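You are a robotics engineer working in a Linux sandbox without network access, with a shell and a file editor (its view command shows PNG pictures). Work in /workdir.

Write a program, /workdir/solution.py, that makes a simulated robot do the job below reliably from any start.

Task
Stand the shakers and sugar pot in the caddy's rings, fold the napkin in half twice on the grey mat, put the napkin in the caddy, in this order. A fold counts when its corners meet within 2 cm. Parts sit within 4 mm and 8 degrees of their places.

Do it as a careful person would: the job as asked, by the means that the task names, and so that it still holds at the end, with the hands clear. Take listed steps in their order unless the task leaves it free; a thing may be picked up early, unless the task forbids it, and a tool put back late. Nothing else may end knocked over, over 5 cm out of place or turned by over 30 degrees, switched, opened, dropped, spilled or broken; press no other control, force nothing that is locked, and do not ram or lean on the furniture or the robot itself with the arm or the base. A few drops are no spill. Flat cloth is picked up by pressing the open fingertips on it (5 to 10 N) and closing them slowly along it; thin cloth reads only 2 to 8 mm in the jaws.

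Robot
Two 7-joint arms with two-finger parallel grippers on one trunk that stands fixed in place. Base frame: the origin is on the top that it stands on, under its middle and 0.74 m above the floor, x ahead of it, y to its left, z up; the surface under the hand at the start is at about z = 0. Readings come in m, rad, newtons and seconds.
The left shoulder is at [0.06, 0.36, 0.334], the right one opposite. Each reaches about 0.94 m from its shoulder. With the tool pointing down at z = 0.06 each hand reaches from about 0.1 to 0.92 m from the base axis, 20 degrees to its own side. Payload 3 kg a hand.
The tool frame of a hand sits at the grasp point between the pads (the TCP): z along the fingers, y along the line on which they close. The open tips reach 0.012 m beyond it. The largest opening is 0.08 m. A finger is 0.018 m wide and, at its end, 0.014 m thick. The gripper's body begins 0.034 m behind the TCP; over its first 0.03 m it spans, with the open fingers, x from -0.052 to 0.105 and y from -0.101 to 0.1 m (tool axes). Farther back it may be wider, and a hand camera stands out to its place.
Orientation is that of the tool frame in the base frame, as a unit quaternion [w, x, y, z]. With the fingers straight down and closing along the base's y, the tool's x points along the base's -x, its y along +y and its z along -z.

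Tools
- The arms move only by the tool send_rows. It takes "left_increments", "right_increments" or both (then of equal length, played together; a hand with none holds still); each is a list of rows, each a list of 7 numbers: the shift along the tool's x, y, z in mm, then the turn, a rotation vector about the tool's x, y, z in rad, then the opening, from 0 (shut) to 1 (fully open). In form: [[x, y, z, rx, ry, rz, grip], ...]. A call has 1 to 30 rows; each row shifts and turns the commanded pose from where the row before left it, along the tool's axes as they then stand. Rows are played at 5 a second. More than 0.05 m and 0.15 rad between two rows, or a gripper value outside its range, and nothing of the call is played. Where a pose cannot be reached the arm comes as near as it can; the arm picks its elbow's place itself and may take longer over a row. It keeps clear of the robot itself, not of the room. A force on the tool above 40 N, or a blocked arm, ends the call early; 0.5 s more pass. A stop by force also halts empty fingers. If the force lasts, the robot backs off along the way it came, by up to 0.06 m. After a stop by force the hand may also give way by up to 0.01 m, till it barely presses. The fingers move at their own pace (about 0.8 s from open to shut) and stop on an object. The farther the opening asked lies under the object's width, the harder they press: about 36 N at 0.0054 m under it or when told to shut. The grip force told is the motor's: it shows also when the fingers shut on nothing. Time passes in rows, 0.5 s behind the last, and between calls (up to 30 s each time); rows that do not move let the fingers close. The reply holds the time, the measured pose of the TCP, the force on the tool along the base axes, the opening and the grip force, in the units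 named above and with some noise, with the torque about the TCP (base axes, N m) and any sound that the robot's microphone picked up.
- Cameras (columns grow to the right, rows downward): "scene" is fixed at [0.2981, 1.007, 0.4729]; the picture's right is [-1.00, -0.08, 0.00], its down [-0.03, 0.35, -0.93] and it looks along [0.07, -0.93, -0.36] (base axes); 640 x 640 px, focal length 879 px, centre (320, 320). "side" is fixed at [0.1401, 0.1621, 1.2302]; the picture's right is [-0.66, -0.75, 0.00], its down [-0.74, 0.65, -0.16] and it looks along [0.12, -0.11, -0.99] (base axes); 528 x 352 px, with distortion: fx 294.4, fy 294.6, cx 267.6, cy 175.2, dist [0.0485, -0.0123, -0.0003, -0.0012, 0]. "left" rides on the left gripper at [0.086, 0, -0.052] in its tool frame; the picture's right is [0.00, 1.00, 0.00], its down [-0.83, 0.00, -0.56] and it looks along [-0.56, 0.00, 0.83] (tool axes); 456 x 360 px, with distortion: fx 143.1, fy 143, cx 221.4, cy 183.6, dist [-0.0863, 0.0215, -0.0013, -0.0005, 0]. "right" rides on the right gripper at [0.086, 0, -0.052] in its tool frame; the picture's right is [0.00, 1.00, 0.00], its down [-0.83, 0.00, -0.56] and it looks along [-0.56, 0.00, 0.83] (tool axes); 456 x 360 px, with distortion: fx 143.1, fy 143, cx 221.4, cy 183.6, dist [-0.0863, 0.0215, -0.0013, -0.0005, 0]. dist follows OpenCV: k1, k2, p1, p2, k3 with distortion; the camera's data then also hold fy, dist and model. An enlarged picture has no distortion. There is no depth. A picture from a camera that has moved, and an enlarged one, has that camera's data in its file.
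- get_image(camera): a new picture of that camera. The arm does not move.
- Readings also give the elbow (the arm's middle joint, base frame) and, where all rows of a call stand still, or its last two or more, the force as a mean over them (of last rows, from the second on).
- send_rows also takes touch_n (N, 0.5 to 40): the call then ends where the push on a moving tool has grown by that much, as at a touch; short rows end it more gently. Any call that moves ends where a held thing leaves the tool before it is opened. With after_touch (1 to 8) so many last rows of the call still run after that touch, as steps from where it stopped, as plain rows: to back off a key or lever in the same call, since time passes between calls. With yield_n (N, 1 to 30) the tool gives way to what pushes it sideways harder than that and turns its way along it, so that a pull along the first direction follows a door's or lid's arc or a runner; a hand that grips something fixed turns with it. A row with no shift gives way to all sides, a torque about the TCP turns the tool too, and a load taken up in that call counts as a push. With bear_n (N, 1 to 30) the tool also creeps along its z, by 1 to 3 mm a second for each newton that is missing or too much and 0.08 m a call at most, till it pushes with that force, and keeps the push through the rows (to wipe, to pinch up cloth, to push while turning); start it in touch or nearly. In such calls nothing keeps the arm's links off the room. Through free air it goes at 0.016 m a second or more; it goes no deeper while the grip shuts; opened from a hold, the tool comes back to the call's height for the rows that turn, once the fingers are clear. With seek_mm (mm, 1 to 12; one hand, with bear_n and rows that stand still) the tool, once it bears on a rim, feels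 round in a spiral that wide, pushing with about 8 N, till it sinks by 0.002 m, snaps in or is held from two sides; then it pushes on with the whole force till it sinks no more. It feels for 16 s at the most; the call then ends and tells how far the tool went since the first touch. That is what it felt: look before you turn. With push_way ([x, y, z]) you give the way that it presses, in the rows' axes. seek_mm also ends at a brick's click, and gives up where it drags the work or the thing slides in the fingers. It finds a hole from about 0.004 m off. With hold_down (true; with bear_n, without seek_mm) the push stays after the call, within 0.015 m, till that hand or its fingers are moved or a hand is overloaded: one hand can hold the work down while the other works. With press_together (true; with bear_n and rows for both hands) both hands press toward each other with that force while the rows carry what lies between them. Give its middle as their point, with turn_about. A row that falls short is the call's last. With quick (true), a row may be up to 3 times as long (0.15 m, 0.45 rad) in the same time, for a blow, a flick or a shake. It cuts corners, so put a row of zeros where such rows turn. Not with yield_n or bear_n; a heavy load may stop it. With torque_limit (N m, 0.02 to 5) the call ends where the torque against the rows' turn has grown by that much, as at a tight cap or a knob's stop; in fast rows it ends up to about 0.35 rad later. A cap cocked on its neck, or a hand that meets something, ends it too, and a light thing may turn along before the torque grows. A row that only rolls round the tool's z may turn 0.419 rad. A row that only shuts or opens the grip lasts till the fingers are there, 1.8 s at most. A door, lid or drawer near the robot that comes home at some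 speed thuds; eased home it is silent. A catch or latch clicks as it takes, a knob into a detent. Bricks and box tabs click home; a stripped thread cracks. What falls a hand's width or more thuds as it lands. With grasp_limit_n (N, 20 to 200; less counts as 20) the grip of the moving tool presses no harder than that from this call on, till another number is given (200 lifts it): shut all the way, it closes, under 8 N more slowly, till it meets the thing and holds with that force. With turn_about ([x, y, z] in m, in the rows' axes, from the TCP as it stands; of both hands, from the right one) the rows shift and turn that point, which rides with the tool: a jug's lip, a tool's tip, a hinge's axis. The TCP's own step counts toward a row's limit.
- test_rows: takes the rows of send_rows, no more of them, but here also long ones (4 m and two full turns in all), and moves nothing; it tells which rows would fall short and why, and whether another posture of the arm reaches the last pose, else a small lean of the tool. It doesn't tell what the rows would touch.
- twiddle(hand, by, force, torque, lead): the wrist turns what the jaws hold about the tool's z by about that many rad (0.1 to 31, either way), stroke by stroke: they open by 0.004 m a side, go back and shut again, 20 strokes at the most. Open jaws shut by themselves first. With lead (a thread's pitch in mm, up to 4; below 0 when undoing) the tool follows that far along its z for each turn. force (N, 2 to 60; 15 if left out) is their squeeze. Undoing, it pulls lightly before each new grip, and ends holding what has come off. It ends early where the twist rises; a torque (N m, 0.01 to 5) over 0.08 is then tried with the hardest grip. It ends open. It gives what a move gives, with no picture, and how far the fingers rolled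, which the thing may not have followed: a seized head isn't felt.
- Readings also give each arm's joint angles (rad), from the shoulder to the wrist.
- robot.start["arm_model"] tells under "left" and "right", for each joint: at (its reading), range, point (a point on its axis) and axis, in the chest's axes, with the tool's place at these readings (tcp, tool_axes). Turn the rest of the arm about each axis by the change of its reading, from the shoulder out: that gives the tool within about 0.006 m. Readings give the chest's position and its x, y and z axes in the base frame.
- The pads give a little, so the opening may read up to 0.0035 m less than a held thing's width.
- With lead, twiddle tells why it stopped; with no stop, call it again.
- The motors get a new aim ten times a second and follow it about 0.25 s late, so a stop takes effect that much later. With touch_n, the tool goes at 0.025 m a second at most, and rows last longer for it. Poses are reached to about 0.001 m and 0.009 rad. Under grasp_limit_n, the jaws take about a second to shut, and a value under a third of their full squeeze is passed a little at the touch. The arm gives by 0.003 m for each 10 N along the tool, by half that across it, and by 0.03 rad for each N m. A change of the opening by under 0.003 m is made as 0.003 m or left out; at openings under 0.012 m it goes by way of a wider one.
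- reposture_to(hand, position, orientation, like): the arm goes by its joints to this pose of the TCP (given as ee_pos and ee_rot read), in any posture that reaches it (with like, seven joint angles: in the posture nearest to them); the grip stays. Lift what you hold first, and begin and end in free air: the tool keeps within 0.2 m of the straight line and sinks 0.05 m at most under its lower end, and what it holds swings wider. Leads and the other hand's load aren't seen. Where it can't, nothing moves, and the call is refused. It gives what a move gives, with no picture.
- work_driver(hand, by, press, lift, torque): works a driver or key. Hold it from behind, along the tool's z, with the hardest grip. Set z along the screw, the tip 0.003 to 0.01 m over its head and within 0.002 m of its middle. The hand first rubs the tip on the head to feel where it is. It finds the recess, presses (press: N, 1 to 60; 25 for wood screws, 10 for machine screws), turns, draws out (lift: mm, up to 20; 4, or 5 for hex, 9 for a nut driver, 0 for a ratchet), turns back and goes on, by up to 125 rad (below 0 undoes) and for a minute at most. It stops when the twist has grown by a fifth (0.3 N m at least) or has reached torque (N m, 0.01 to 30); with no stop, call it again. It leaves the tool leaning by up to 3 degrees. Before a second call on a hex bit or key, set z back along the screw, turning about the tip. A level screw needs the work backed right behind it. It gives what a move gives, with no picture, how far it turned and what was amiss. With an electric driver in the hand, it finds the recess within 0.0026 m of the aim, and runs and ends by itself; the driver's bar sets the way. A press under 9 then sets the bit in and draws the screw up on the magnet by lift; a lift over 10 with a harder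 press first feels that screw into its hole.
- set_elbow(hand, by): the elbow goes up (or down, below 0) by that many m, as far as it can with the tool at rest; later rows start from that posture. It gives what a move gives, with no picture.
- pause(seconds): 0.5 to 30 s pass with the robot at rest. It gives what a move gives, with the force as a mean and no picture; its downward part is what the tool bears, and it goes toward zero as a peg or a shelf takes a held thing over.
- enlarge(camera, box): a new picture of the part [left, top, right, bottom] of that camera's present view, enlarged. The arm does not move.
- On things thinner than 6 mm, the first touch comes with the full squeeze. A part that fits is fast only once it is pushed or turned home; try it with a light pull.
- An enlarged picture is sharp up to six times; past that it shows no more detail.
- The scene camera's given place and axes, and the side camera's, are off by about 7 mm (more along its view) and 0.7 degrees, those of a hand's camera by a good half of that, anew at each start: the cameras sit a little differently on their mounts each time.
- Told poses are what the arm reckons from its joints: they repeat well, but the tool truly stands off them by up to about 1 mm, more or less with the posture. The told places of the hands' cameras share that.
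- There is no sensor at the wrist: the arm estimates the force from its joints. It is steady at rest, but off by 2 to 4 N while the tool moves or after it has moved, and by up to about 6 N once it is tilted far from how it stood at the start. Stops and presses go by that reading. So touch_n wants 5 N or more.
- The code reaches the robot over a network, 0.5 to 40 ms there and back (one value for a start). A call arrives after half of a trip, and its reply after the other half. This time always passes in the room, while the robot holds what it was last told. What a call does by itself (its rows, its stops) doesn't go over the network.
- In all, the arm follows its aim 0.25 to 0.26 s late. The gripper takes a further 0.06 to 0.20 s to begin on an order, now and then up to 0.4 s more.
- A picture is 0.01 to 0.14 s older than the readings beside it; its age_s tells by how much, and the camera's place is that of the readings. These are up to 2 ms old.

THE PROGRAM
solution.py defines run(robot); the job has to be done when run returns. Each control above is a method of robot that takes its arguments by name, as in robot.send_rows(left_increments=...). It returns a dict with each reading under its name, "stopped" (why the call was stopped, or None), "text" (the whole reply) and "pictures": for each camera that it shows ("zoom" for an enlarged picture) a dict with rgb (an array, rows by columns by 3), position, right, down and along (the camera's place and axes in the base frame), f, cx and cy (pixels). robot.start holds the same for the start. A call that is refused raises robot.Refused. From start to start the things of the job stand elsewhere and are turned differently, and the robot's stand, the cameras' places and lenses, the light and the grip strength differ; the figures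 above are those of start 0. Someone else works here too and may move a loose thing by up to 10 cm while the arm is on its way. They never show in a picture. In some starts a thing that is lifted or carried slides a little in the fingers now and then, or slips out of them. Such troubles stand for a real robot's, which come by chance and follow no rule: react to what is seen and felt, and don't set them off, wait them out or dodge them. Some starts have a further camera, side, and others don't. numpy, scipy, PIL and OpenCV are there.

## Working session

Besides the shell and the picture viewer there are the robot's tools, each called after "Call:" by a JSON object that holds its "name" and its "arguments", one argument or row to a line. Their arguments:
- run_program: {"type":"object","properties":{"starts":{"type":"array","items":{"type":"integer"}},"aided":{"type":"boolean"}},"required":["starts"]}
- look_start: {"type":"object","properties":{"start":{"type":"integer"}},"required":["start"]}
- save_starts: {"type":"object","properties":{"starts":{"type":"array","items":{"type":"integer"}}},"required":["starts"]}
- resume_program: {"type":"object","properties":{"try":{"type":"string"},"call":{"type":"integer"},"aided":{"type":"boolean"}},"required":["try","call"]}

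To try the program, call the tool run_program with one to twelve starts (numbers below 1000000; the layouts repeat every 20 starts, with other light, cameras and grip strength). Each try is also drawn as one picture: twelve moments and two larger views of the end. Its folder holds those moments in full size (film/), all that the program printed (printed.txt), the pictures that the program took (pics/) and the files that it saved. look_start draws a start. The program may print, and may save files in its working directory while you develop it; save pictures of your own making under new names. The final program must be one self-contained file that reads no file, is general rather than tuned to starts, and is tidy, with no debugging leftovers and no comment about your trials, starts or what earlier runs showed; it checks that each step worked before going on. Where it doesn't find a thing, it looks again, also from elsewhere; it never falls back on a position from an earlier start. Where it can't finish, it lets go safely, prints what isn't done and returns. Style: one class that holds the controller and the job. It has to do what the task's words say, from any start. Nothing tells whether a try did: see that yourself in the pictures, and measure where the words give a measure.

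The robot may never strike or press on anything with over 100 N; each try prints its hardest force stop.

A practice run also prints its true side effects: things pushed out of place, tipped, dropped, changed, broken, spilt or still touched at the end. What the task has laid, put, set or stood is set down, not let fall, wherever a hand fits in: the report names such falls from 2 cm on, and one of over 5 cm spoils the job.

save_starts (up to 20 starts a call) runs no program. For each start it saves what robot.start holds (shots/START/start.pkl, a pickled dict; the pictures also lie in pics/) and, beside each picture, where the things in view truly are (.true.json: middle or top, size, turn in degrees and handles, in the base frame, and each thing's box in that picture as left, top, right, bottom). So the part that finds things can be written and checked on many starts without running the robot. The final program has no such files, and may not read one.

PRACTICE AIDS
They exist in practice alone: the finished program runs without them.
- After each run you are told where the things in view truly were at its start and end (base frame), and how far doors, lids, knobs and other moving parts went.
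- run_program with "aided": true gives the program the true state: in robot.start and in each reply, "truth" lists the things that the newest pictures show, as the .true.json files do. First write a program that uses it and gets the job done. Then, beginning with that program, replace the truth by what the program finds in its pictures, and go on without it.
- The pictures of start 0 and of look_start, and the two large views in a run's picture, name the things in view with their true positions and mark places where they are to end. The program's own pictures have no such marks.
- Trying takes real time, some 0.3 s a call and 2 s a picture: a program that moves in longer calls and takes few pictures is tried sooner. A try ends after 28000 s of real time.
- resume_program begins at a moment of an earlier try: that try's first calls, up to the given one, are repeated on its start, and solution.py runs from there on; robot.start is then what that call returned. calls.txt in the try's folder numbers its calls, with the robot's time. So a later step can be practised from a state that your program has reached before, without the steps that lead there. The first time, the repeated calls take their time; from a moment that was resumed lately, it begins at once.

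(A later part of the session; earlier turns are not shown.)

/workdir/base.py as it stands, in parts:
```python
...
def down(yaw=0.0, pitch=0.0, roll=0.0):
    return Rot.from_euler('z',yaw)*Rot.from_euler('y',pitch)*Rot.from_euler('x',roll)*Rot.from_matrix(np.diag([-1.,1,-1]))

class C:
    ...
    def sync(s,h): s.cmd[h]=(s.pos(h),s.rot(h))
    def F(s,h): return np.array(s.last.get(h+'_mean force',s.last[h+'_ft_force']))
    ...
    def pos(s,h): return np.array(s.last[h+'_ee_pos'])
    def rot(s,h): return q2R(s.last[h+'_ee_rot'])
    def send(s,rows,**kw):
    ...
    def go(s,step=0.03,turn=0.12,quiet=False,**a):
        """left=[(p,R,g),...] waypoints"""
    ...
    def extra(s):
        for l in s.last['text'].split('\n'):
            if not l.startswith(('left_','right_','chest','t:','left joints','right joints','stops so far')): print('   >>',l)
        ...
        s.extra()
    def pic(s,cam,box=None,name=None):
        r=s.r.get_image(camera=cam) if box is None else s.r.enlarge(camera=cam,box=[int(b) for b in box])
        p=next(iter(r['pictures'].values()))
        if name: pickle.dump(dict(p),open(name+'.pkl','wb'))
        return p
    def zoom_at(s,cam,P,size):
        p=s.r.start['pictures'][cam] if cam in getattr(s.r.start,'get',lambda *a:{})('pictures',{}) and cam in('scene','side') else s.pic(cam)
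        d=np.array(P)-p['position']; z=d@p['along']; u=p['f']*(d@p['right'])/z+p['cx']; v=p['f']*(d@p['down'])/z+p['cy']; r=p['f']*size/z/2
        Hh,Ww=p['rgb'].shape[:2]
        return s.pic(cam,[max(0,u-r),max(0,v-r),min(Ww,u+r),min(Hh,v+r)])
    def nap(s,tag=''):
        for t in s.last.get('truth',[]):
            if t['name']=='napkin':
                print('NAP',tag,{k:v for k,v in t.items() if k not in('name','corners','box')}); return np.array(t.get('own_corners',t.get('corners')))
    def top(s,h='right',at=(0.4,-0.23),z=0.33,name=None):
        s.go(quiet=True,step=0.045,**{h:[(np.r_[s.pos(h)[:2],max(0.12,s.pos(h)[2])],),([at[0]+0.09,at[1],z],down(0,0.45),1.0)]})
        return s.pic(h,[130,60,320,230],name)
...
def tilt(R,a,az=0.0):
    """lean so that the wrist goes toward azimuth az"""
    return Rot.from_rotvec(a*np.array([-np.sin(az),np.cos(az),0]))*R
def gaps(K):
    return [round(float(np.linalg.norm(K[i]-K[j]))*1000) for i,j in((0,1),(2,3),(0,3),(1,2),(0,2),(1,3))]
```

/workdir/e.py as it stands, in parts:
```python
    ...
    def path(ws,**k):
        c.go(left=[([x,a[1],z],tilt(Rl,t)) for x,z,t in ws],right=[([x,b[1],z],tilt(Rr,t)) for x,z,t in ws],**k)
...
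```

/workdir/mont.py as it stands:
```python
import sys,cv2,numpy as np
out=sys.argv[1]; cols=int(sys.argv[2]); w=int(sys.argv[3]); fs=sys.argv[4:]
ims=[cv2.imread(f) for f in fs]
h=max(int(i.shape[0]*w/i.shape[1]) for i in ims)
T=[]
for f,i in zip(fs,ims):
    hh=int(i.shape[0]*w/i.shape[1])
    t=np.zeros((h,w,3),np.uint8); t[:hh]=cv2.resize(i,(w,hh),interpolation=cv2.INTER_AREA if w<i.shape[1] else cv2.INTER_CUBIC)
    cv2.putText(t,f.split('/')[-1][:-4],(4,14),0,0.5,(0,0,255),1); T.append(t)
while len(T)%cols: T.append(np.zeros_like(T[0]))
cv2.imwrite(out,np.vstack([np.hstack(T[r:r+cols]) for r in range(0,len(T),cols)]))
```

View /workdir/start0/pics/000_scene.png

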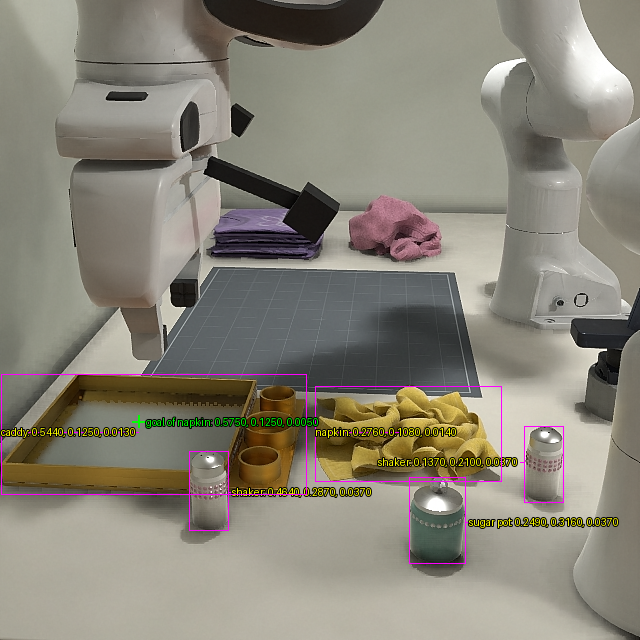

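View /workdir/runs/010_start1/film.png

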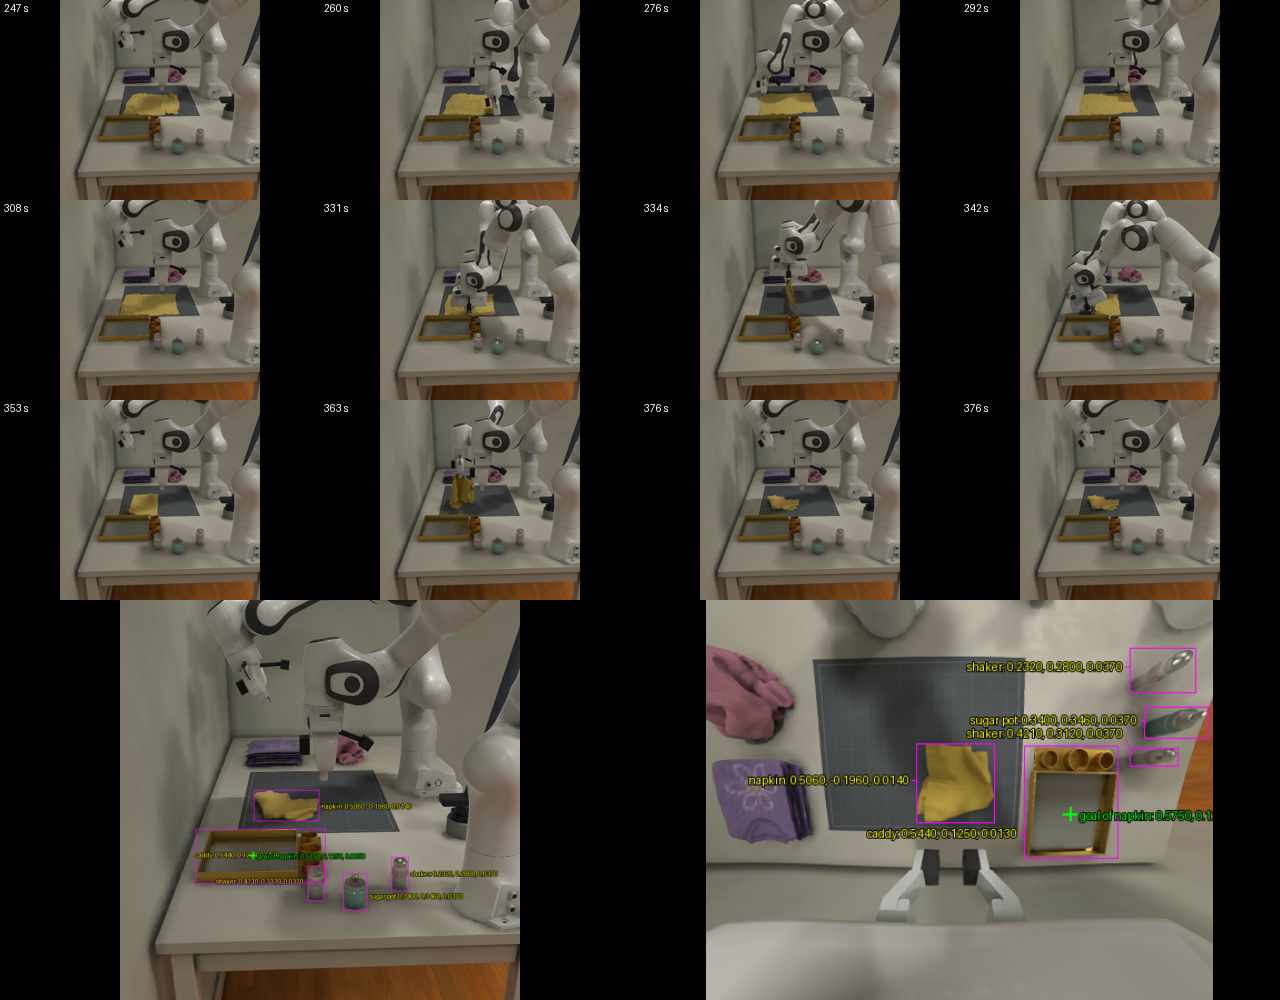

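```bash
cd /workdir && cat runs/010_start1/printed.txt | cut -c1-330; ls runs/010_start1 runs/010_start1/pics
```

```text
NAP  {'centre': [0.45, -0.2, 0.001], 'top_z': 0.008, 'own_corners': [[0.275, -0.368, 0.001], [0.6, -0.374, 0.001], [0.622, -0.039, 0.001], [0.284, -0.038, 0.005]], 'lies_open': 0.98}
go left [ 0.456  -0.0585  0.15  ] err [-1.1 -0.   0.2] F [0.7, -0.6, 1.0] w 0.0322 None t 311.7 q [ 0.82  0.34 -0.    2.13  0.    0.67 -0.76]
go right [ 0.4455 -0.351   0.15  ] err [-1.2 -0.6  0.4] F [0.4, 0.2, 0.1] w 0.0 None t 311.7 q [ 0.18 -0.12 -0.16  2.78 -0.06  0.49 -1.5 ]
pinch left [ 0.456  -0.0599  0.0151] F [ 2.6 -0.3  3.5] [ 2.37 -0.19  6.34] w 0.0062 None None 331.4 [ 0.83  0.64 -0.01  2.08  0.02  0.42 -0.77]
pinch right [ 0.4441 -0.3517  0.0138] F [ 1.1 -1.3  2.6] [ 0.03 -1.13  3.8 ] w 0.0022 None None 331.4 [ 0.09  0.37 -0.04  2.71  0.14  0.07 -1.65]
go left [ 0.456  -0.0585  0.19  ] err [-0.9  0.2 -0.4] F [0.8, -1.0, 1.4] w 0.0024 None t 334.4 q [ 0.81  0.26  0.    2.12 -0.    0.76 -0.76]
go right [ 0.456 -0.351  0.19 ] err [-0.5 -0.1  0.3] F [0.8, 0.5, -0.9] w 0.0022 None t 334.4 q [ 0.16 -0.21 -0.14  2.72 -0.06  0.63 -1.5 ]
NAP hang {'centre': [0.454, -0.195, 0.108], 'top_z': 0.198, 'own_corners': [[0.457, -0.372, 0.021], [0.46, -0.355, 0.026], [0.416, -0.027, 0.061], [0.42, -0.043, 0.03]], 'lies_open': 0.11}
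[18, 35, 331, 333, 350, 315]
go left [ 0.545  -0.0585  0.022 ] err [-1.2  0.5 -0.4] F [0.0, 0.5, 0.8] w 0.0024 None t 341.9 q [ 0.6   0.89  0.06  1.5   0.22  1.08 -1.05]
go right [ 0.545 -0.351  0.022] err [-0.8 -0.9 -0.1] F [1.8, 1.2, 1.4] w 0.0022 None t 341.9 q [ 0.16  0.58 -0.14  2.11  0.11  0.86 -1.63]
NAP laid {'centre': [0.476, -0.193, 0.005], 'top_z': 0.033, 'own_corners': [[0.386, -0.366, 0.008], [0.447, -0.344, 0.001], [0.425, -0.014, 0.002], [0.389, -0.038, 0.003]], 'lies_open': 0.48}
[65, 43, 328, 331, 354, 311]
go left [ 0.58   -0.0585  0.1   ] err [-1.   0.1 -0.6] F [1.0, -2.3, 0.2] w 0.0164 None t 346.2 q [ 0.66  0.73 -0.01  1.58  0.16  1.   -1.02]
go right [ 0.58  -0.351  0.1  ] err [-1.1 -1.2 -0.7] F [0.6, 0.1, -0.8] w 0.0164 None t 346.2 q [ 0.17  0.39 -0.15  2.18  0.08  0.78 -1.6 ]
NAP free {'centre': [0.482, -0.191, 0.004], 'top_z': 0.03, 'own_corners': [[0.387, -0.361, 0.006], [0.45, -0.339, 0.001], [0.431, -0.011, 0.002], [0.407, -0.03, 0.003]], 'lies_open': 0.5}
[67, 31, 332, 329, 353, 312]
go left [0.4  0.2  0.25] err [-0.6  0.6 -0.8] F [2.5, -2.3, 1.0] w 0.0164 None t 349.5 q [ 0.62 -0.42 -0.18  2.73 -0.11  0.83  0.52]
repost right [0.54, -0.2, 0.33] want [0.2609 0.147  0.0132 1.8432 0.1161 1.5865 0.2505] got [ 0.318  0.147 -0.045  1.843  0.122  1.587  0.243] dt 3.3000000000000114 [ 0.5399 -0.2002  0.3296]
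pinch right [ 0.5008 -0.1851  0.0144] F [-0.9  0.2  2.6] [-0.41  0.    3.27] w 0.0088 None None 360.3 [ 0.36  0.48  0.01  2.44 -0.02  0.22  0.39]
go right [ 0.5008 -0.1852  0.19  ] err [0.05 0.35 0.2 ] F [1.1, -0.4, -1.0] w 0.007 None t 363.2 q [ 0.35  0.01  0.03  2.47 -0.    0.66  0.38]
NAP hang2 {'centre': [0.504, -0.188, 0.086], 'top_z': 0.198, 'own_corners': [[0.427, -0.203, 0.004], [0.531, -0.234, 0.001], [0.518, -0.132, 0.002], [0.465, -0.149, 0.024]], 'lies_open': 0.13}
[109, 60, 69, 103, 115, 110]
go right [ 0.5008 -0.115   0.024 ] err [0.15 0.1  0.5 ] F [2.8, -0.6, 1.7] w 0.007 None t 370.9 q [ 0.65  0.56 -0.07  2.16 -0.46  0.71  0.98]
NAP laid2 {'centre': [0.506, -0.203, 0.015], 'top_z': 0.045, 'own_corners': [[0.394, -0.286, 0.004], [0.567, -0.266, 0.001], [0.531, -0.206, 0.001], [0.448, -0.238, 0.001]], 'lies_open': 0.27}
[174, 89, 72, 70, 159, 122]
go right [ 0.5008 -0.08    0.1   ] err [0.05 0.2  0.7 ] F [1.0, 0.9, -1.6] w 0.016 None t 374.2 q [ 0.41  0.33  0.15  2.32 -0.1   0.49  0.64]
repost right [0.54, -0.2, 0.33] want [0.2609 0.147  0.0132 1.8432 0.1161 1.5865 0.2505] got [0.19  0.145 0.089 1.845 0.105 1.583 0.258] dt 2.1999999999999886 [ 0.54   -0.2     0.3304]
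NAP end {'centre': [0.506, -0.196, 0.014], 'top_z': 0.042, 'own_corners': [[0.389, -0.267, 0.004], [0.566, -0.267, 0.001], [0.531, -0.205, 0.001], [0.447, -0.234, 0.001]], 'lies_open': 0.28}
[177, 89, 67, 71, 155, 123]
runs/010_start1:
calls.txt
f1.pkl
f2.pkl
film
film.png
pics
printed.txt
solution.py

runs/010_start1/pics:
225_zoom.json
225_zoom.png
226_side.json
226_side.png
234_left.json
234_left.png
235_right.json
235_right.png
237_scene.json
237_scene.png
238_zoom.json
238_zoom.png
241_scene.json
241_scene.png
242_zoom.json
242_zoom.png
247_zoom.json
247_zoom.png
248_scene.json
248_scene.png
249_zoom.json
249_zoom.png
253_right.json
253_right.png
255_scene.json
255_scene.png
256_zoom.json
256_zoom.png
257_right.json
257_right.png
263_zoom.json
263_zoom.png
264_scene.json
264_scene.png
265_zoom.json
265_zoom.png
```

```bash
cd /workdir && P=runs/010_start1/pics; python mont.py v/m.png 3 520 $P/234_left.png $P/235_right.png $P/238_zoom.png $P/242_zoom.png $P/247_zoom.png $P/249_zoom.png; cat runs/009_start1/calls.txt | tail -12
```

```text
178 294.0 s send_rows
179 295.6 s send_rows
180 296.8 s send_rows
181 296.8 s get_image
182 297.8 s pause
183 300.7 s send_rows
184 301.8 s send_rows
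185 302.6 s send_rows
186 304.1 s send_rows
187 305.2 s send_rows
188 307.2 s reposture_to
189 307.2 s enlarge
```

View /workdir/v/m.png

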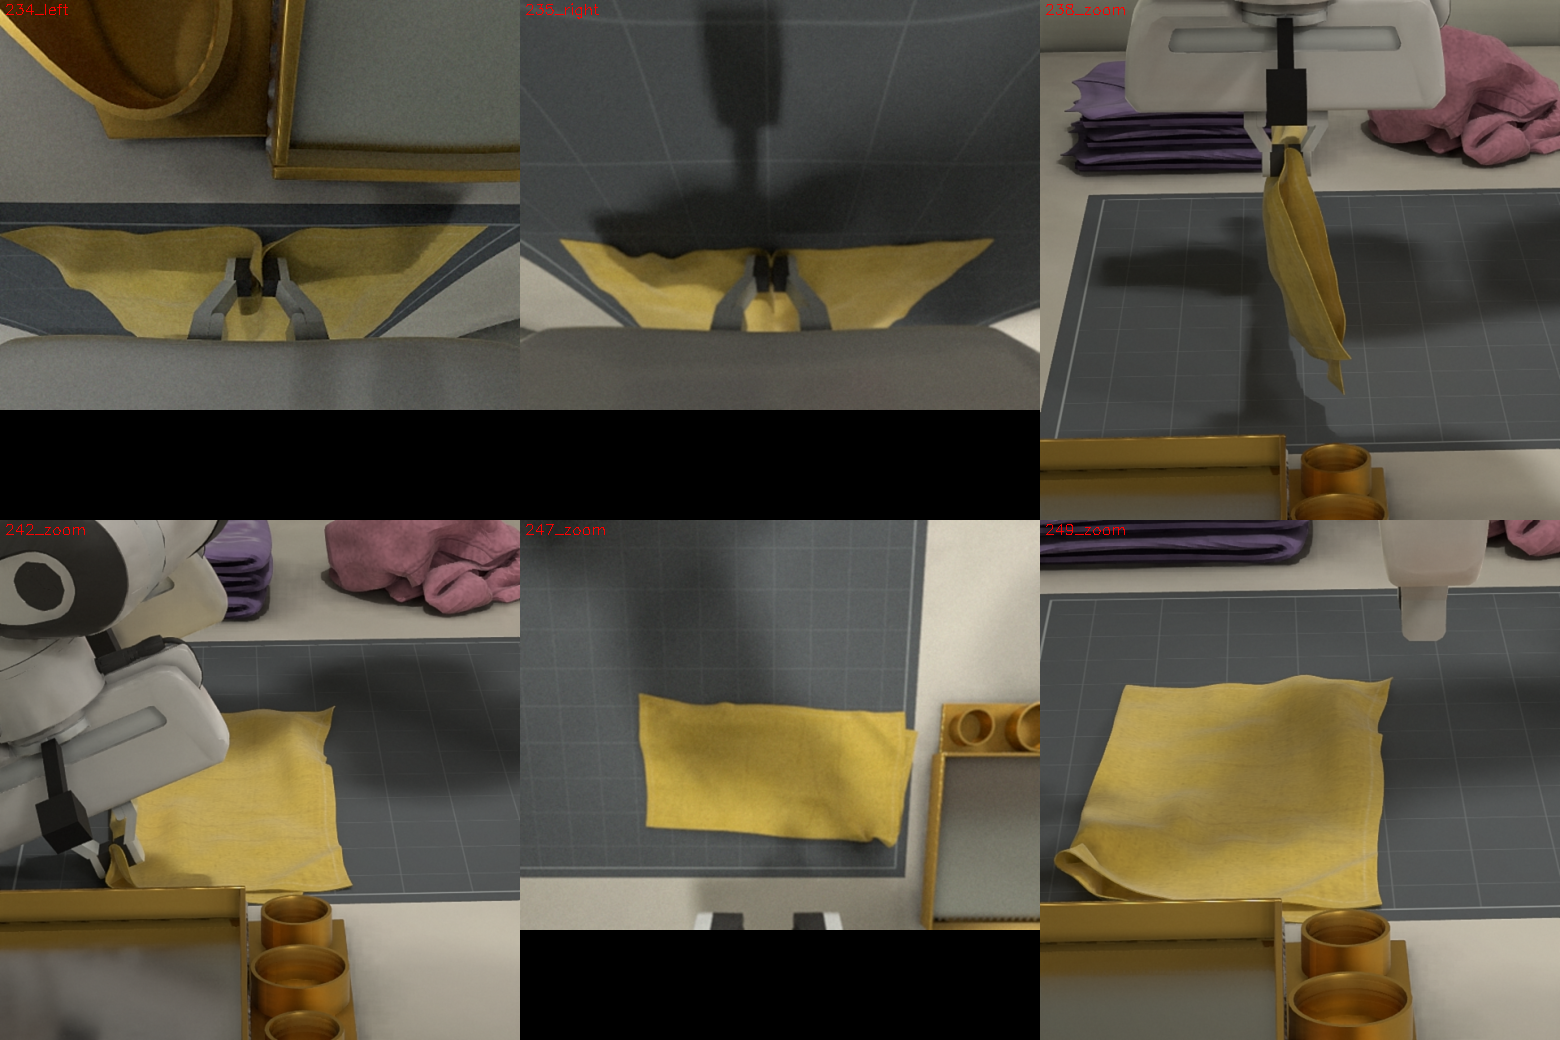

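```bash
cd /workdir && cat >> base.py <<'EOF'
def project(pic,P):
    d=np.asarray(P,float)-pic['position']
    z=d@pic['along']; x=d@pic['right']/z; y=d@pic['down']/z
    if 'dist' in pic:
        k1,k2,p1,p2,k3=pic['dist']; r2=x*x+y*y; k=1+k1*r2+k2*r2*r2+k3*r2**3
        x,y=x*k+2*p1*x*y+p2*(r2+2*x*x),y*k+p1*(r2+2*y*y)+2*p2*x*y
    uv=np.stack([pic['f']*x+pic['cx']-.5,pic.get('fy',pic['f'])*y+pic['cy']-.5],-1)
    uv[z<0.01]=-1e4
    return uv
def ortho(pic,x0,x1,y0,y1,res=0.001,z=0):
    X,Y=np.meshgrid(np.arange(x0,x1,res),np.arange(y0,y1,res),indexing='ij')
    uv=project(pic,np.stack([X,Y,X*0+z],-1)).astype(np.float32)
    return cv2.remap(pic['rgb'],uv[...,0],uv[...,1],cv2.INTER_LINEAR)
def save_top(pic,name,K=None,box=(0.22,0.68,-0.44,0.02)):
    im=ortho(pic,*box).copy()
    for k in range(-20,20):
        r=int(round((k*.1-box[0])*1000)); c=int(round((k*.1-box[2])*1000))
        cv2.line(im,(0,r),(8,r),(0,255,255),1); cv2.putText(im,'%.1f'%(k*.1),(10,r+4),0,.4,(255,255,255))
        cv2.line(im,(c,0),(c,8),(0,255,255),1); cv2.putText(im,'%.1f'%(k*.1),(c-12,22),0,.4,(255,255,255))
    if K is not None:
        for i,k in enumerate(K):
            cv2.circle(im,(int(round((k[1]-box[2])*1000)),int(round((k[0]-box[0])*1000))),2,[(255,0,0),(0,160,0),(0,0,255),(255,0,255)][i],-1)
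    cv2.imwrite(name+'.png',im[...,::-1])
EOF
ls runs/009_start1; python - <<'EOF'
import sys; sys.path.insert(0,'/workdir')
from base import *
import glob
f=sorted(glob.glob('/workdir/runs/009_start1/*.pkl'))[-1]; print(f)
p=pickle.load(open(f,'rb')); print({k:v for k,v in p.items() if k!='rgb'})
save_top(p,'/workdir/v/a',[[0.275, -0.368, 0.001], [0.6, -0.374, 0.001], [0.622, -0.039, 0.001], [0.284, -0.038, 0.005]])
EOF
```

```text
calls.txt
film
film.png
flat1.pkl
flat3.pkl
flat5.pkl
pics
printed.txt
solution.py
/workdir/runs/009_start1/flat5.pkl
{'position': array([ 0.4857, -0.2012,  0.4148]), 'right': array([0.0007, 1.    , 0.0032]), 'down': array([ 0.9888, -0.0011,  0.1491]), 'along': array([ 0.1491,  0.0031, -0.9888]), 'f': 281.6, 'cx': 219.6, 'cy': 263.3, 'age_s': 0.018}
```

View /workdir/v/a.png

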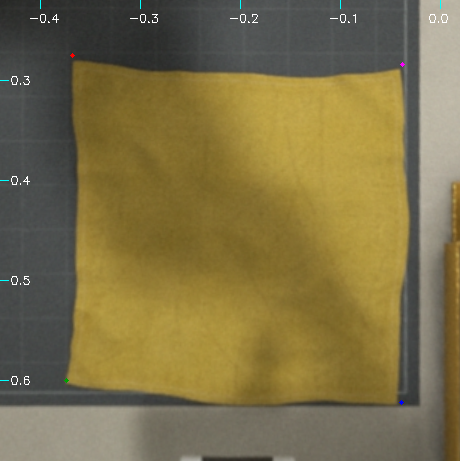

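```bash
cd /workdir && cat > e.py <<'EOF'
def run(robot):
    c=C(robot); d=np.pi/2; h='right'
    c.go(left=([0.4,0.3,0.25],down()))
    tests=[((0.620-0.015,-0.1),d,0.04),((0.621-0.024,-0.2),d,0.04),((0.607-0.032,-0.29),d,0.04),((0.5,-0.362+0.006),d,0.04),((0.53,-0.035-0.02),0,0.05),((0.37,-0.035-0.01),0,0.05)]
    for xy,yaw,w in tests:
        R=down(yaw); g=w/0.08
        c.go(quiet=True,right=[(np.r_[xy,0.07],R,g),(np.r_[xy,0.018],)])
        c.go(quiet=True,step=0.003,right=(np.r_[xy,0.0145],))
        f0=c.F(h); m0=c.last[h+'_moment']
        c.send({h:[[0]*6+[g]]*3+[[0]*6+[g*(1-(i+1)/8)] for i in range(8)]},bear_n=7); c.g[h]=0
        print(xy,'z',c.pos(h)[2],'F',f0,c.F(h),'M',m0,c.last[h+'_moment'],'rot err',(R.inv()*c.rot(h)).as_rotvec(),'w',c.last[h+'_grip_width'],c.last['stopped'],c.last['t'])
        c.go(quiet=True,right=(np.r_[xy,0.04],R)); print('  lifted w',c.last[h+'_grip_width'])
        c.pic(h,[160,150,280,290])
        c.go(quiet=True,right=[(np.r_[xy,0.016],R),(None,None,g/2),(None,None,g),(None,None,g),(np.r_[xy,0.07],)])
    p=c.top(at=(0.45,-0.2)); c.last=robot.pause(seconds=0.5); save_top(p,'end',c.nap())
EOF
cat base.py e.py > solution.py
```

```text
(no output)
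```

Call:
{"name": "resume_program", "arguments": {
  "try": "009_start1",
  "call": 189,
  "aided": true
}}

```text
start 1: the program ran to its end; ended at 377 s after 40 calls; force stops 0; side effects: none; picture: runs/011_start1/film.png
truly, at the start (base frame, m): shaker middle [0.232, 0.28, 0.037], turned 112.0 degrees; shaker middle [0.421, 0.312, 0.037], turned 122.0 degrees; sugar pot middle [0.34, 0.346, 0.037], turned 117.0 degrees; napkin middle [0.276, 0.108, 0.014], its own corners [[0.219, 0.187, 0.001], [0.19, 0.031, 0.001], [0.351, 0.022, 0.001], [0.353, 0.205, 0.001]], 30% lying open; grey mat top [0.4, -0.285, 0.0], turned 90.0 degrees; caddy top [0.575, 0.125, 0.005], turned 90.0 degrees; caddy middle [0.544, 0.125, 0.013], turned 90.0 degrees
truly, at the end (base frame, m): shaker middle [0.232, 0.28, 0.037], turned 112.0 degrees; shaker middle [0.421, 0.312, 0.037], turned 122.0 degrees; sugar pot middle [0.34, 0.346, 0.037], turned 117.0 degrees; napkin middle [0.486, -0.172, 0.003], its own corners [[0.318, -0.341, 0.001], [0.635, -0.341, 0.001], [0.638, -0.007, 0.001], [0.323, -0.025, 0.003]], 92% lying open; grey mat top [0.4, -0.285, 0.0], turned 90.0 degrees; caddy top [0.575, 0.125, 0.005], turned 90.0 degrees; caddy middle [0.544, 0.125, 0.013], turned 90.0 degrees
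go left [0.4  0.3  0.25] err [-0.6  0.3 -0.2] F [1.5, -1.7, 0.0] w 0.0322 None t 308.5 q [ 0.46 -0.55 -0.3   2.81 -0.2   0.86  0.33]
(0.605, -0.1) z 0.0134 F [0.5 0.6 1.2] [-0.22  0.41  6.53] M [-0.08, -0.01, 0.07] [0.04, 0.03, -0.02] rot err [-0.      0.     -0.0014] w 0.0019 None 317.3
  lifted w 0.0019
(0.597, -0.2) z 0.0139 F [-1.6 -0.3  7.5] [-1.3   0.07  6.68] M [-0.06, 0.09, 0.08] [0.12, -0.04, 0.04] rot err [ 0.0057 -0.      0.0028] w 0.0018 None 326.0
  lifted w 0.0018
(0.575, -0.29) z 0.0134 F [-1.5  1.   5.2] [0.41 0.02 6.86] M [-0.11, 0.08, 0.04] [0.01, 0.15, -0.04] rot err [ 0.      0.0028 -0.    ] w 0.0017 None 339.7
  lifted w 0.0017
(0.5, -0.356) z 0.0138 F [-0.1 -0.1  2.8] [-0.08  0.8   7.  ] M [0.13, 0.08, 0.0] [0.01, 0.13, -0.11] rot err [-0.      0.     -0.0028] w 0.0016 None 349.9
  lifted w 0.0016
(0.53, -0.05500000000000001) z 0.0137 F [-0.9  0.   4.4] [ 0.2  -0.37  7.08] M [-0.2, -0.05, 0.06] [-0.05, 0.1, -0.08] rot err [-0.002  0.     0.004] w 0.0022 None 360.9
  lifted w 0.0022
(0.37, -0.045000000000000005) z 0.0137 F [ 0.9 -1.6  5. ] [ 0.98 -0.25  7.1 ] M [0.25, 0.2, 0.03] [0.09, 0.22, -0.07] rot err [0.006 0.002 0.   ] w 0.0018 None 370.5
  lifted w 0.0018
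NAP  {'centre': [0.486, -0.172, 0.003], 'top_z': 0.015, 'own_corners': [[0.318, -0.341, 0.001], [0.635, -0.341, 0.001], [0.638, -0.007, 0.001], [0.323, -0.025, 0.003]], 'lies_open': 0.92}
```

```bash
cd /workdir && R=runs/011_start1; python mont.py v/m.png 4 380 $(ls $R/pics/*zoom.png | tail -7 | head -6) $R/end.png
```

```text
(no output)
```

View /workdir/v/m.png

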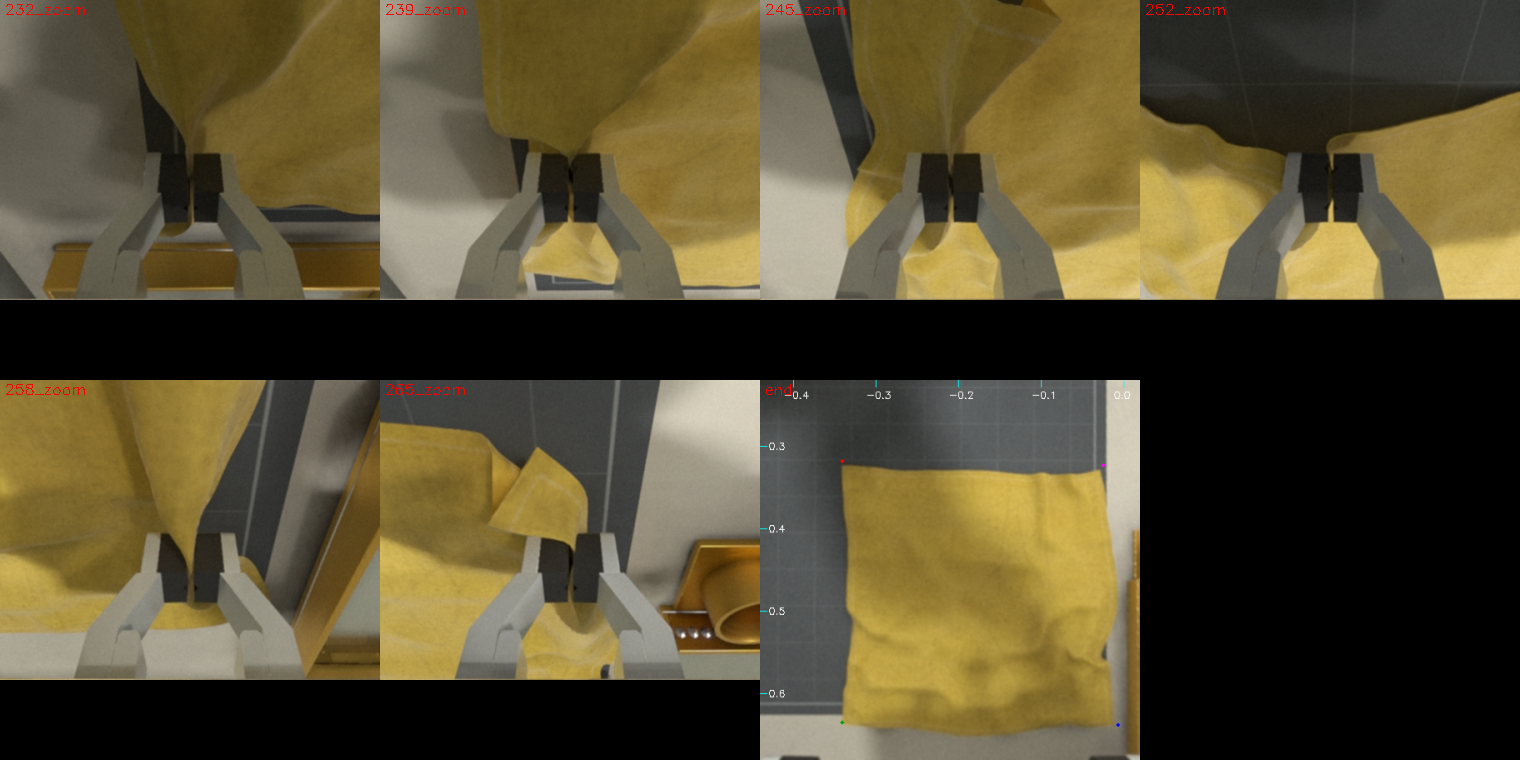

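```bash
cd /workdir && cat > e.py <<'EOF'
def run(robot):
    c=C(robot); d=np.pi/2
    w=0.04; g=w/0.08; off=0.015
    P={'left':np.array([0.275+0.02,-0.366+off]),'right':np.array([0.6-0.02,-0.371+off])}
    T={'left':np.array([0.284+0.02,-0.038]),'right':np.array([0.622-0.02,-0.039])}
    R=down(0)
    c.go(right=(np.r_[P['right'],0.1],R,g))
    c.go(left=[([0.3,0.0,0.2],R,g),(np.r_[P['left'],0.1],R,g)])
    c.go(**{h:(np.r_[P[h],0.018],) for h in H})
    c.go(quiet=True,step=0.003,**{h:(np.r_[P[h],0.0145],) for h in H})
    c.send({h:[[0]*6+[g]]*3+[[0,w*500/8,0,0,0,0]+[g*(1-(i+1)/8)] for i in range(8)] for h in H},bear_n=7); c.g={h:0 for h in H}; c.extra()
    for h in H: print(h,c.pos(h),c.F(h),c.last[h+'_grip_width'],c.last['stopped'])
    c.pic('side'); c.last=robot.pause(seconds=0.5); K=c.nap('pinched')
    A={h:c.pos(h)[:2] for h in H}; B={h:T[h]-[0,0.035] for h in H}
    c.go(step=0.012,**{h:[(np.r_[A[h]+(B[h]-A[h])*t,z],R) for t,z in((0.02,0.03),(0.35,0.115),(0.65,0.115),(0.95,0.04),(1,0.024))] for h in H})
    K=c.nap('laid'); 
    for h in H: c.pic(h,[130,120,310,290])
    c.go(**{h:[(None,None,0.1),(None,None,0.3),(None,None,0.6),(None,None,0.9),(None,None,0.9)] for h in H})
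    for h in H: c.pic(h,[130,120,310,290])
    c.go(step=0.015,**{h:(np.r_[B[h],0.1],) for h in H})
    c.go(left=([0.35,0.25,0.25],))
    p=c.top(at=(0.45,-0.2)); c.last=robot.pause(seconds=0.5); K=c.nap(); print(gaps(K)); save_top(p,'end',K); c.zoom_at('scene',[0.45,-0.12,0.0],0.4)
EOF
cat base.py e.py > solution.py
```

```text
(no output)
```

Call:
{"name": "resume_program", "arguments": {
  "try": "009_start1",
  "call": 189,
  "aided": true
}}

```text
start 1: the program ran to its end; ended at 339 s after 21 calls; force stops 0; side effects: none; picture: runs/012_start1/film.png
truly, at the start (base frame, m): shaker middle [0.232, 0.28, 0.037], turned 112.0 degrees; shaker middle [0.421, 0.312, 0.037], turned 122.0 degrees; sugar pot middle [0.34, 0.346, 0.037], turned 117.0 degrees; napkin middle [0.276, 0.108, 0.014], its own corners [[0.219, 0.187, 0.001], [0.19, 0.031, 0.001], [0.351, 0.022, 0.001], [0.353, 0.205, 0.001]], 30% lying open; grey mat top [0.4, -0.285, 0.0], turned 90.0 degrees; caddy top [0.575, 0.125, 0.005], turned 90.0 degrees; caddy middle [0.544, 0.125, 0.013], turned 90.0 degrees
truly, at the end (base frame, m): shaker middle [0.232, 0.28, 0.037], turned 112.0 degrees; shaker middle [0.421, 0.312, 0.037], turned 122.0 degrees; sugar pot middle [0.34, 0.346, 0.037], turned 117.0 degrees; napkin middle [0.455, -0.114, 0.002], its own corners [[0.291, -0.026, 0.002], [0.614, -0.046, 0.011], [0.624, -0.038, 0.001], [0.284, -0.036, 0.003]], 50% lying open; grey mat top [0.4, -0.285, 0.0], turned 90.0 degrees; caddy top [0.575, 0.125, 0.005], turned 90.0 degrees; caddy middle [0.544, 0.125, 0.013], turned 90.0 degrees
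go right [ 0.58  -0.356  0.1  ] err [-0.9 -1.5  0. ] F [0.2, 0.8, -0.1] w 0.04 None t 309.8 q [ 0.09  0.32 -0.08  2.33  0.05  0.49 -0.03]
go left [ 0.295 -0.351  0.1  ] err [-0.9 -0.3  0.2] F [1.7, -1.9, 0.2] w 0.041 None t 314.7 q [ 1.14  0.92  0.16  1.27 -0.16  0.96  1.33]
go left [ 0.295 -0.351  0.018] err [-0.3 -0.2  0.7] F [-0.1, -1.5, 2.1] w 0.041 None t 315.8 q [ 1.16  1.07  0.14  1.22 -0.16  0.87  1.33]
go right [ 0.58  -0.356  0.018] err [ 0.1 -1.4  0.6] F [0.5, -0.7, -0.4] w 0.04 None t 315.8 q [ 0.07  0.54 -0.05  2.28  0.08  0.32 -0.05]
left [ 0.2944 -0.3331  0.0133] [ 0.6 -1.9  6.9] 0.0018 None
right [ 0.5808 -0.3381  0.0135] [ 0.6 -1.9  6.2] 0.003 None
NAP pinched {'centre': [0.451, -0.199, 0.002], 'top_z': 0.026, 'own_corners': [[0.278, -0.333, 0.021], [0.585, -0.337, 0.026], [0.623, -0.04, 0.001], [0.285, -0.039, 0.006]], 'lies_open': 0.92}
go left [ 0.304 -0.073  0.024] err [ 0.4  1.3 -2.9] F [4.9, 0.5, 1.1] w 0.0018 None t 327.9 q [ 0.93  0.49  0.1   2.36 -0.18  0.29  1.19]
go right [ 0.602 -0.074  0.024] err [-3.1  0.5 -5.4] F [-3.1, -1.0, -0.8] w 0.0019 None t 327.9 q [ 0.5   0.7  -0.01  1.94  0.    0.52  0.49]
NAP laid {'centre': [0.454, -0.116, 0.004], 'top_z': 0.032, 'own_corners': [[0.287, -0.071, 0.029], [0.604, -0.073, 0.032], [0.623, -0.038, 0.001], [0.285, -0.037, 0.007]], 'lies_open': 0.5}
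go left [ 0.304 -0.073  0.024] err [-0.   1.3 -3.1] F [2.0, 0.0, -0.1] w 0.072 None t 330.5 q [ 0.93  0.49  0.1   2.36 -0.18  0.29  1.19]
go right [ 0.602 -0.074  0.024] err [-2.7  0.5 -5.3] F [0.3, 0.2, -0.6] w 0.0722 None t 330.5 q [ 0.5   0.7  -0.01  1.94  0.    0.52  0.49]
go left [ 0.304 -0.073  0.1  ] err [ 0.4  1.3 -2.6] F [2.3, 0.4, -0.4] w 0.072 None t 332.2 q [ 0.88  0.29  0.16  2.41 -0.12  0.46  1.14]
go right [ 0.602 -0.074  0.1  ] err [-2.   0.5 -4.7] F [0.6, -0.2, -0.2] w 0.0722 None t 332.2 q [ 0.5   0.53 -0.01  1.98  0.    0.64  0.49]
go left [0.35 0.25 0.25] err [-0.6  0.8 -1.6] F [2.1, -0.8, -1.2] w 0.072 None t 335.3 q [ 0.48 -0.66 -0.13  2.92 -0.11  0.89  0.44]
NAP  {'centre': [0.455, -0.114, 0.002], 'top_z': 0.014, 'own_corners': [[0.291, -0.026, 0.002], [0.614, -0.046, 0.011], [0.624, -0.038, 0.001], [0.284, -0.036, 0.003]], 'lies_open': 0.5}
[324, 340, 12, 16, 333, 330]
```

```bash
cd /workdir && R=runs/012_start1; python mont.py v/m.png 3 480 $(ls $R/pics/*zoom.png | tail -6 | head -4) $R/end.png $(ls $R/pics/*zoom.png | tail -1); tail -8 $R/calls.txt
```

```text
203 330.5 s enlarge
204 332.2 s send_rows
205 335.3 s send_rows
206 337.7 s send_rows
207 337.7 s enlarge
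208 338.7 s pause
209 338.8 s get_image
210 338.8 s enlarge
```

View /workdir/v/m.png

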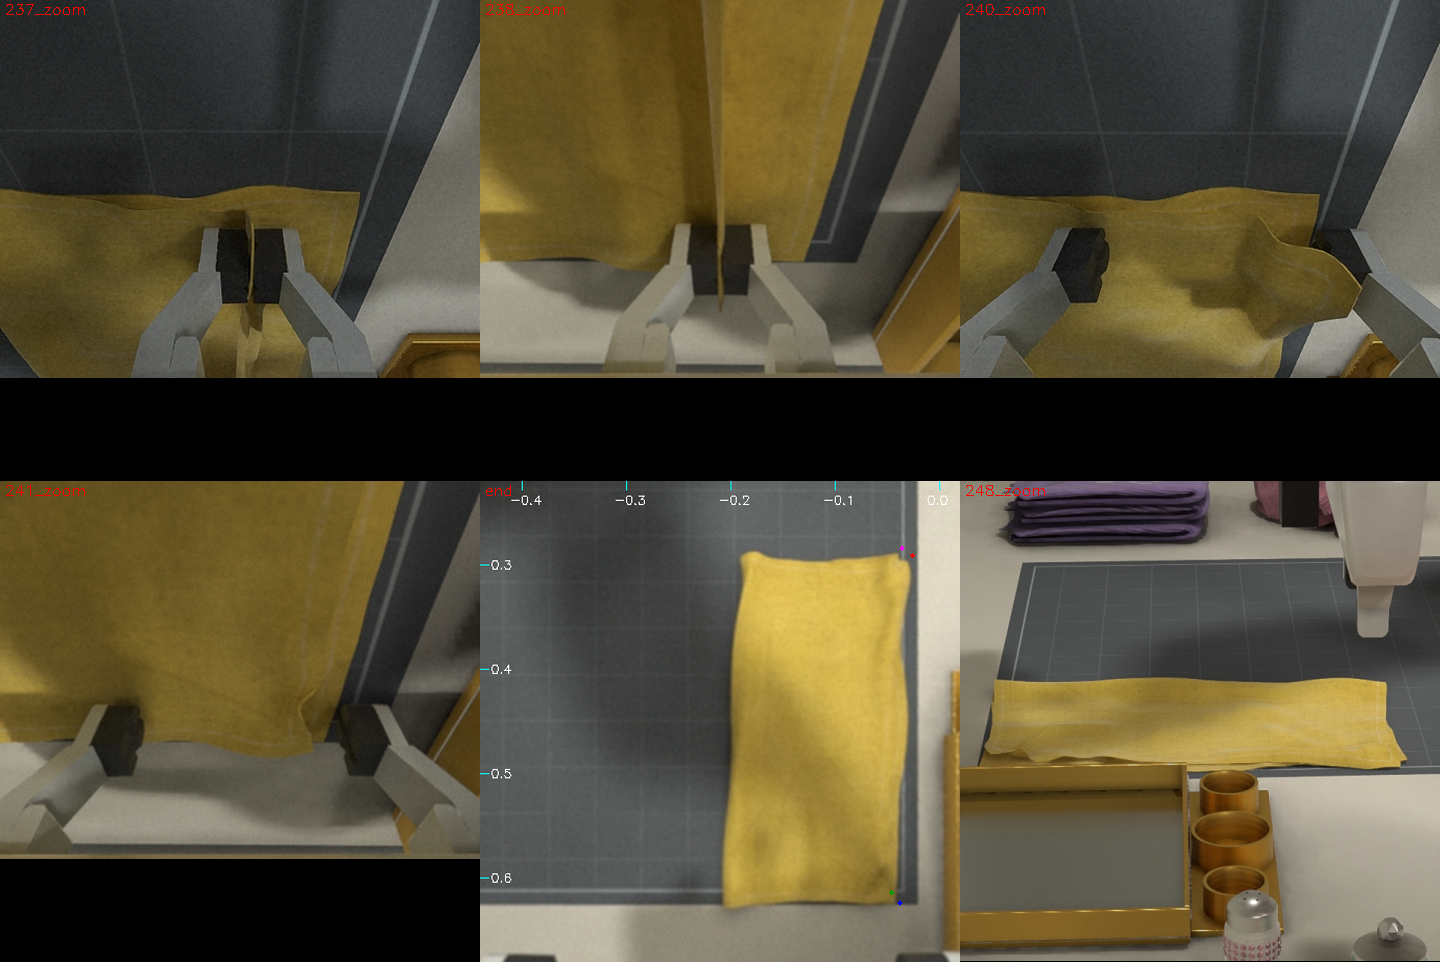

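```bash
cd /workdir
python - <<'EOF'
s=open('/workdir/base.py').read()
s=s.replace("    def pic(s,cam","""    def edge(s,w=0.04,z=0.0145,f=7,n=8,**a):
        \"\"\"left=(xy,R,inward)\"\"\"
        g=w/0.08
        s.go(quiet=True,**{h:[(np.r_[xy,0.06],R,g),(np.r_[xy,z+0.005],R)] for h,(xy,R,i) in a.items()})
        s.go(quiet=True,step=0.003,**{h:(np.r_[xy,z],R) for h,(xy,R,i) in a.items()})
        s.send({h:[[0]*6+[g]]*3+[list(R.inv().apply(np.r_[i,0])*w*500/n)+[0,0,0,g*(1-(k+1)/n)] for k in range(n)] for h,(xy,R,i) in a.items()},**({'bear_n':f} if f else {})); s.extra()
        for h in a: s.g[h]=0; print('edge',h,s.pos(h),s.F(h),s.last[h+'_grip_width'],s.last['stopped'])
        s.send({h:[list(R.inv().apply([0,0,5.]))+[0,0,0,0]]*2 for h,(xy,R,i) in a.items()})
        for h in a: s.sync(h)
    def pic(s,cam""")
open('/workdir/base.py','w').write(s)
EOF
cat > e.py <<'EOF'
def run(robot):
    c=C(robot); d=np.pi/2
    off=0.015
    P={'left':np.array([0.619-off,-0.04-0.02]),'right':np.array([0.622-off,-0.203+0.02])}
    T={'left':np.array([0.287,-0.031-0.02]),'right':np.array([0.285,-0.187+0.015])}
    R={'left':tilt(down(-d),0.12,d),'right':tilt(down(d),0.12,-d)}
    c.go(**{h:(np.r_[P[h],0.1],R[h],0.5) for h in H})
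    c.edge(z=0.016,**{h:(P[h],R[h],np.array([-1.,0])) for h in H})
    for h in H: c.pic(h,[130,120,310,290])
    c.pic('side'); c.last=robot.pause(seconds=0.5); K=c.nap('pinched')
    A={h:c.pos(h)[:2] for h in H}; B={h:T[h]+[0.035,0] for h in H}
    c.go(step=0.012,**{h:[(np.r_[A[h]+(B[h]-A[h])*t,z],R[h]) for t,z in((0.02,0.03),(0.35,0.115),(0.65,0.115),(0.95,0.04),(1,0.027))] for h in H})
    K=c.nap('laid'); 
    c.go(quiet=True,**{h:[(None,None,0.1),(None,None,0.3),(None,None,0.6),(None,None,0.9),(None,None,0.9)] for h in H})
    for h in H: c.pic(h,[130,120,310,290])
    c.go(quiet=True,step=0.015,**{h:(np.r_[B[h],0.1],) for h in H})
    c.go(quiet=True,left=([0.35,0.25,0.25],))
    p=c.top(at=(0.45,-0.2)); c.last=robot.pause(seconds=0.5); K=c.nap(); print(gaps(K)); save_top(p,'end',K); c.zoom_at('scene',[0.4,-0.12,0.0],0.3)
EOF
cat base.py e.py > solution.py
```

```text
(no output)
```

Call:
{"name": "resume_program", "arguments": {
  "try": "012_start1",
  "call": 208,
  "aided": true
}}

```text
start 1: the program ran to its end; ended at 371 s after 21 calls; force stops 0; side effects: none; picture: runs/013_start1/film.png
truly, at the start (base frame, m): shaker middle [0.232, 0.28, 0.037], turned 112.0 degrees; shaker middle [0.421, 0.312, 0.037], turned 122.0 degrees; sugar pot middle [0.34, 0.346, 0.037], turned 117.0 degrees; napkin middle [0.276, 0.108, 0.014], its own corners [[0.219, 0.187, 0.001], [0.19, 0.031, 0.001], [0.351, 0.022, 0.001], [0.353, 0.205, 0.001]], 30% lying open; grey mat top [0.4, -0.285, 0.0], turned 90.0 degrees; caddy top [0.575, 0.125, 0.005], turned 90.0 degrees; caddy middle [0.544, 0.125, 0.013], turned 90.0 degrees
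truly, at the end (base frame, m): shaker middle [0.232, 0.28, 0.037], turned 112.0 degrees; shaker middle [0.421, 0.312, 0.037], turned 122.0 degrees; sugar pot middle [0.34, 0.346, 0.037], turned 117.0 degrees; napkin middle [0.369, -0.108, 0.005], its own corners [[0.286, -0.02, 0.001], [0.297, -0.044, 0.021], [0.391, -0.084, 0.004], [0.282, -0.036, 0.001]], 25% lying open; grey mat top [0.4, -0.285, 0.0], turned 90.0 degrees; caddy top [0.575, 0.125, 0.005], turned 90.0 degrees; caddy middle [0.544, 0.125, 0.013], turned 90.0 degrees
go left [ 0.604 -0.06   0.1  ] err [ 0.3  0.  -0.2] F [1.9, -1.9, -0.6] w 0.039 None t 343.2 q [ 0.42  0.7   0.25  1.71 -0.09  0.68 -0.89]
go right [ 0.607 -0.183  0.1  ] err [-0.9  0.8 -0.5] F [-1.0, -2.0, -0.4] w 0.04 None t 343.2 q [ 0.12  0.44  0.18  2.15  0.08  0.52 -1.36]
edge left [ 0.5858 -0.0616  0.0148] [ 6.2 -0.9  7.8] 0.0018 None
edge right [ 0.5878 -0.1814  0.0148] [ 0.6 -0.5  6.2] 0.0038 None
NAP pinched {'centre': [0.456, -0.114, 0.004], 'top_z': 0.029, 'own_corners': [[0.295, -0.027, 0.001], [0.584, -0.056, 0.024], [0.624, -0.048, 0.001], [0.288, -0.038, 0.002]], 'lies_open': 0.47}
go left [ 0.322 -0.051  0.027] err [0.1 0.  0.3] F [2.6, -3.0, 0.2] w 0.0018 None t 357.4 q [ 0.72  0.48  0.22  2.45 -0.2   0.14 -0.47]
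go right [ 0.32  -0.172  0.027] err [-0.5 -0.3 -1.1] F [-0.3, 0.1, 1.4] w 0.0034 None t 357.4 q [ 0.12  0.32  0.55  2.92  0.52 -0.14 -1.45]
NAP laid {'centre': [0.37, -0.109, 0.005], 'top_z': 0.033, 'own_corners': [[0.285, -0.023, 0.001], [0.322, -0.047, 0.031], [0.391, -0.065, 0.003], [0.282, -0.037, 0.001]], 'lies_open': 0.26}
NAP  {'centre': [0.369, -0.108, 0.005], 'top_z': 0.028, 'own_corners': [[0.286, -0.02, 0.001], [0.297, -0.044, 0.021], [0.391, -0.084, 0.004], [0.282, -0.036, 0.001]], 'lies_open': 0.25}
[33, 119, 16, 104, 123, 26]
```

```bash
cd /workdir && R=$(ls -d runs/* | tail -1); python mont.py v/m.png 3 480 $(ls $R/pics/*zoom.png | tail -6 | head -4) $R/end.png $(ls $R/pics/*zoom.png | tail -1); tail -4 $R/calls.txt
```

```text
226 369.5 s enlarge
227 370.5 s pause
228 370.6 s get_image
229 370.6 s enlarge
```

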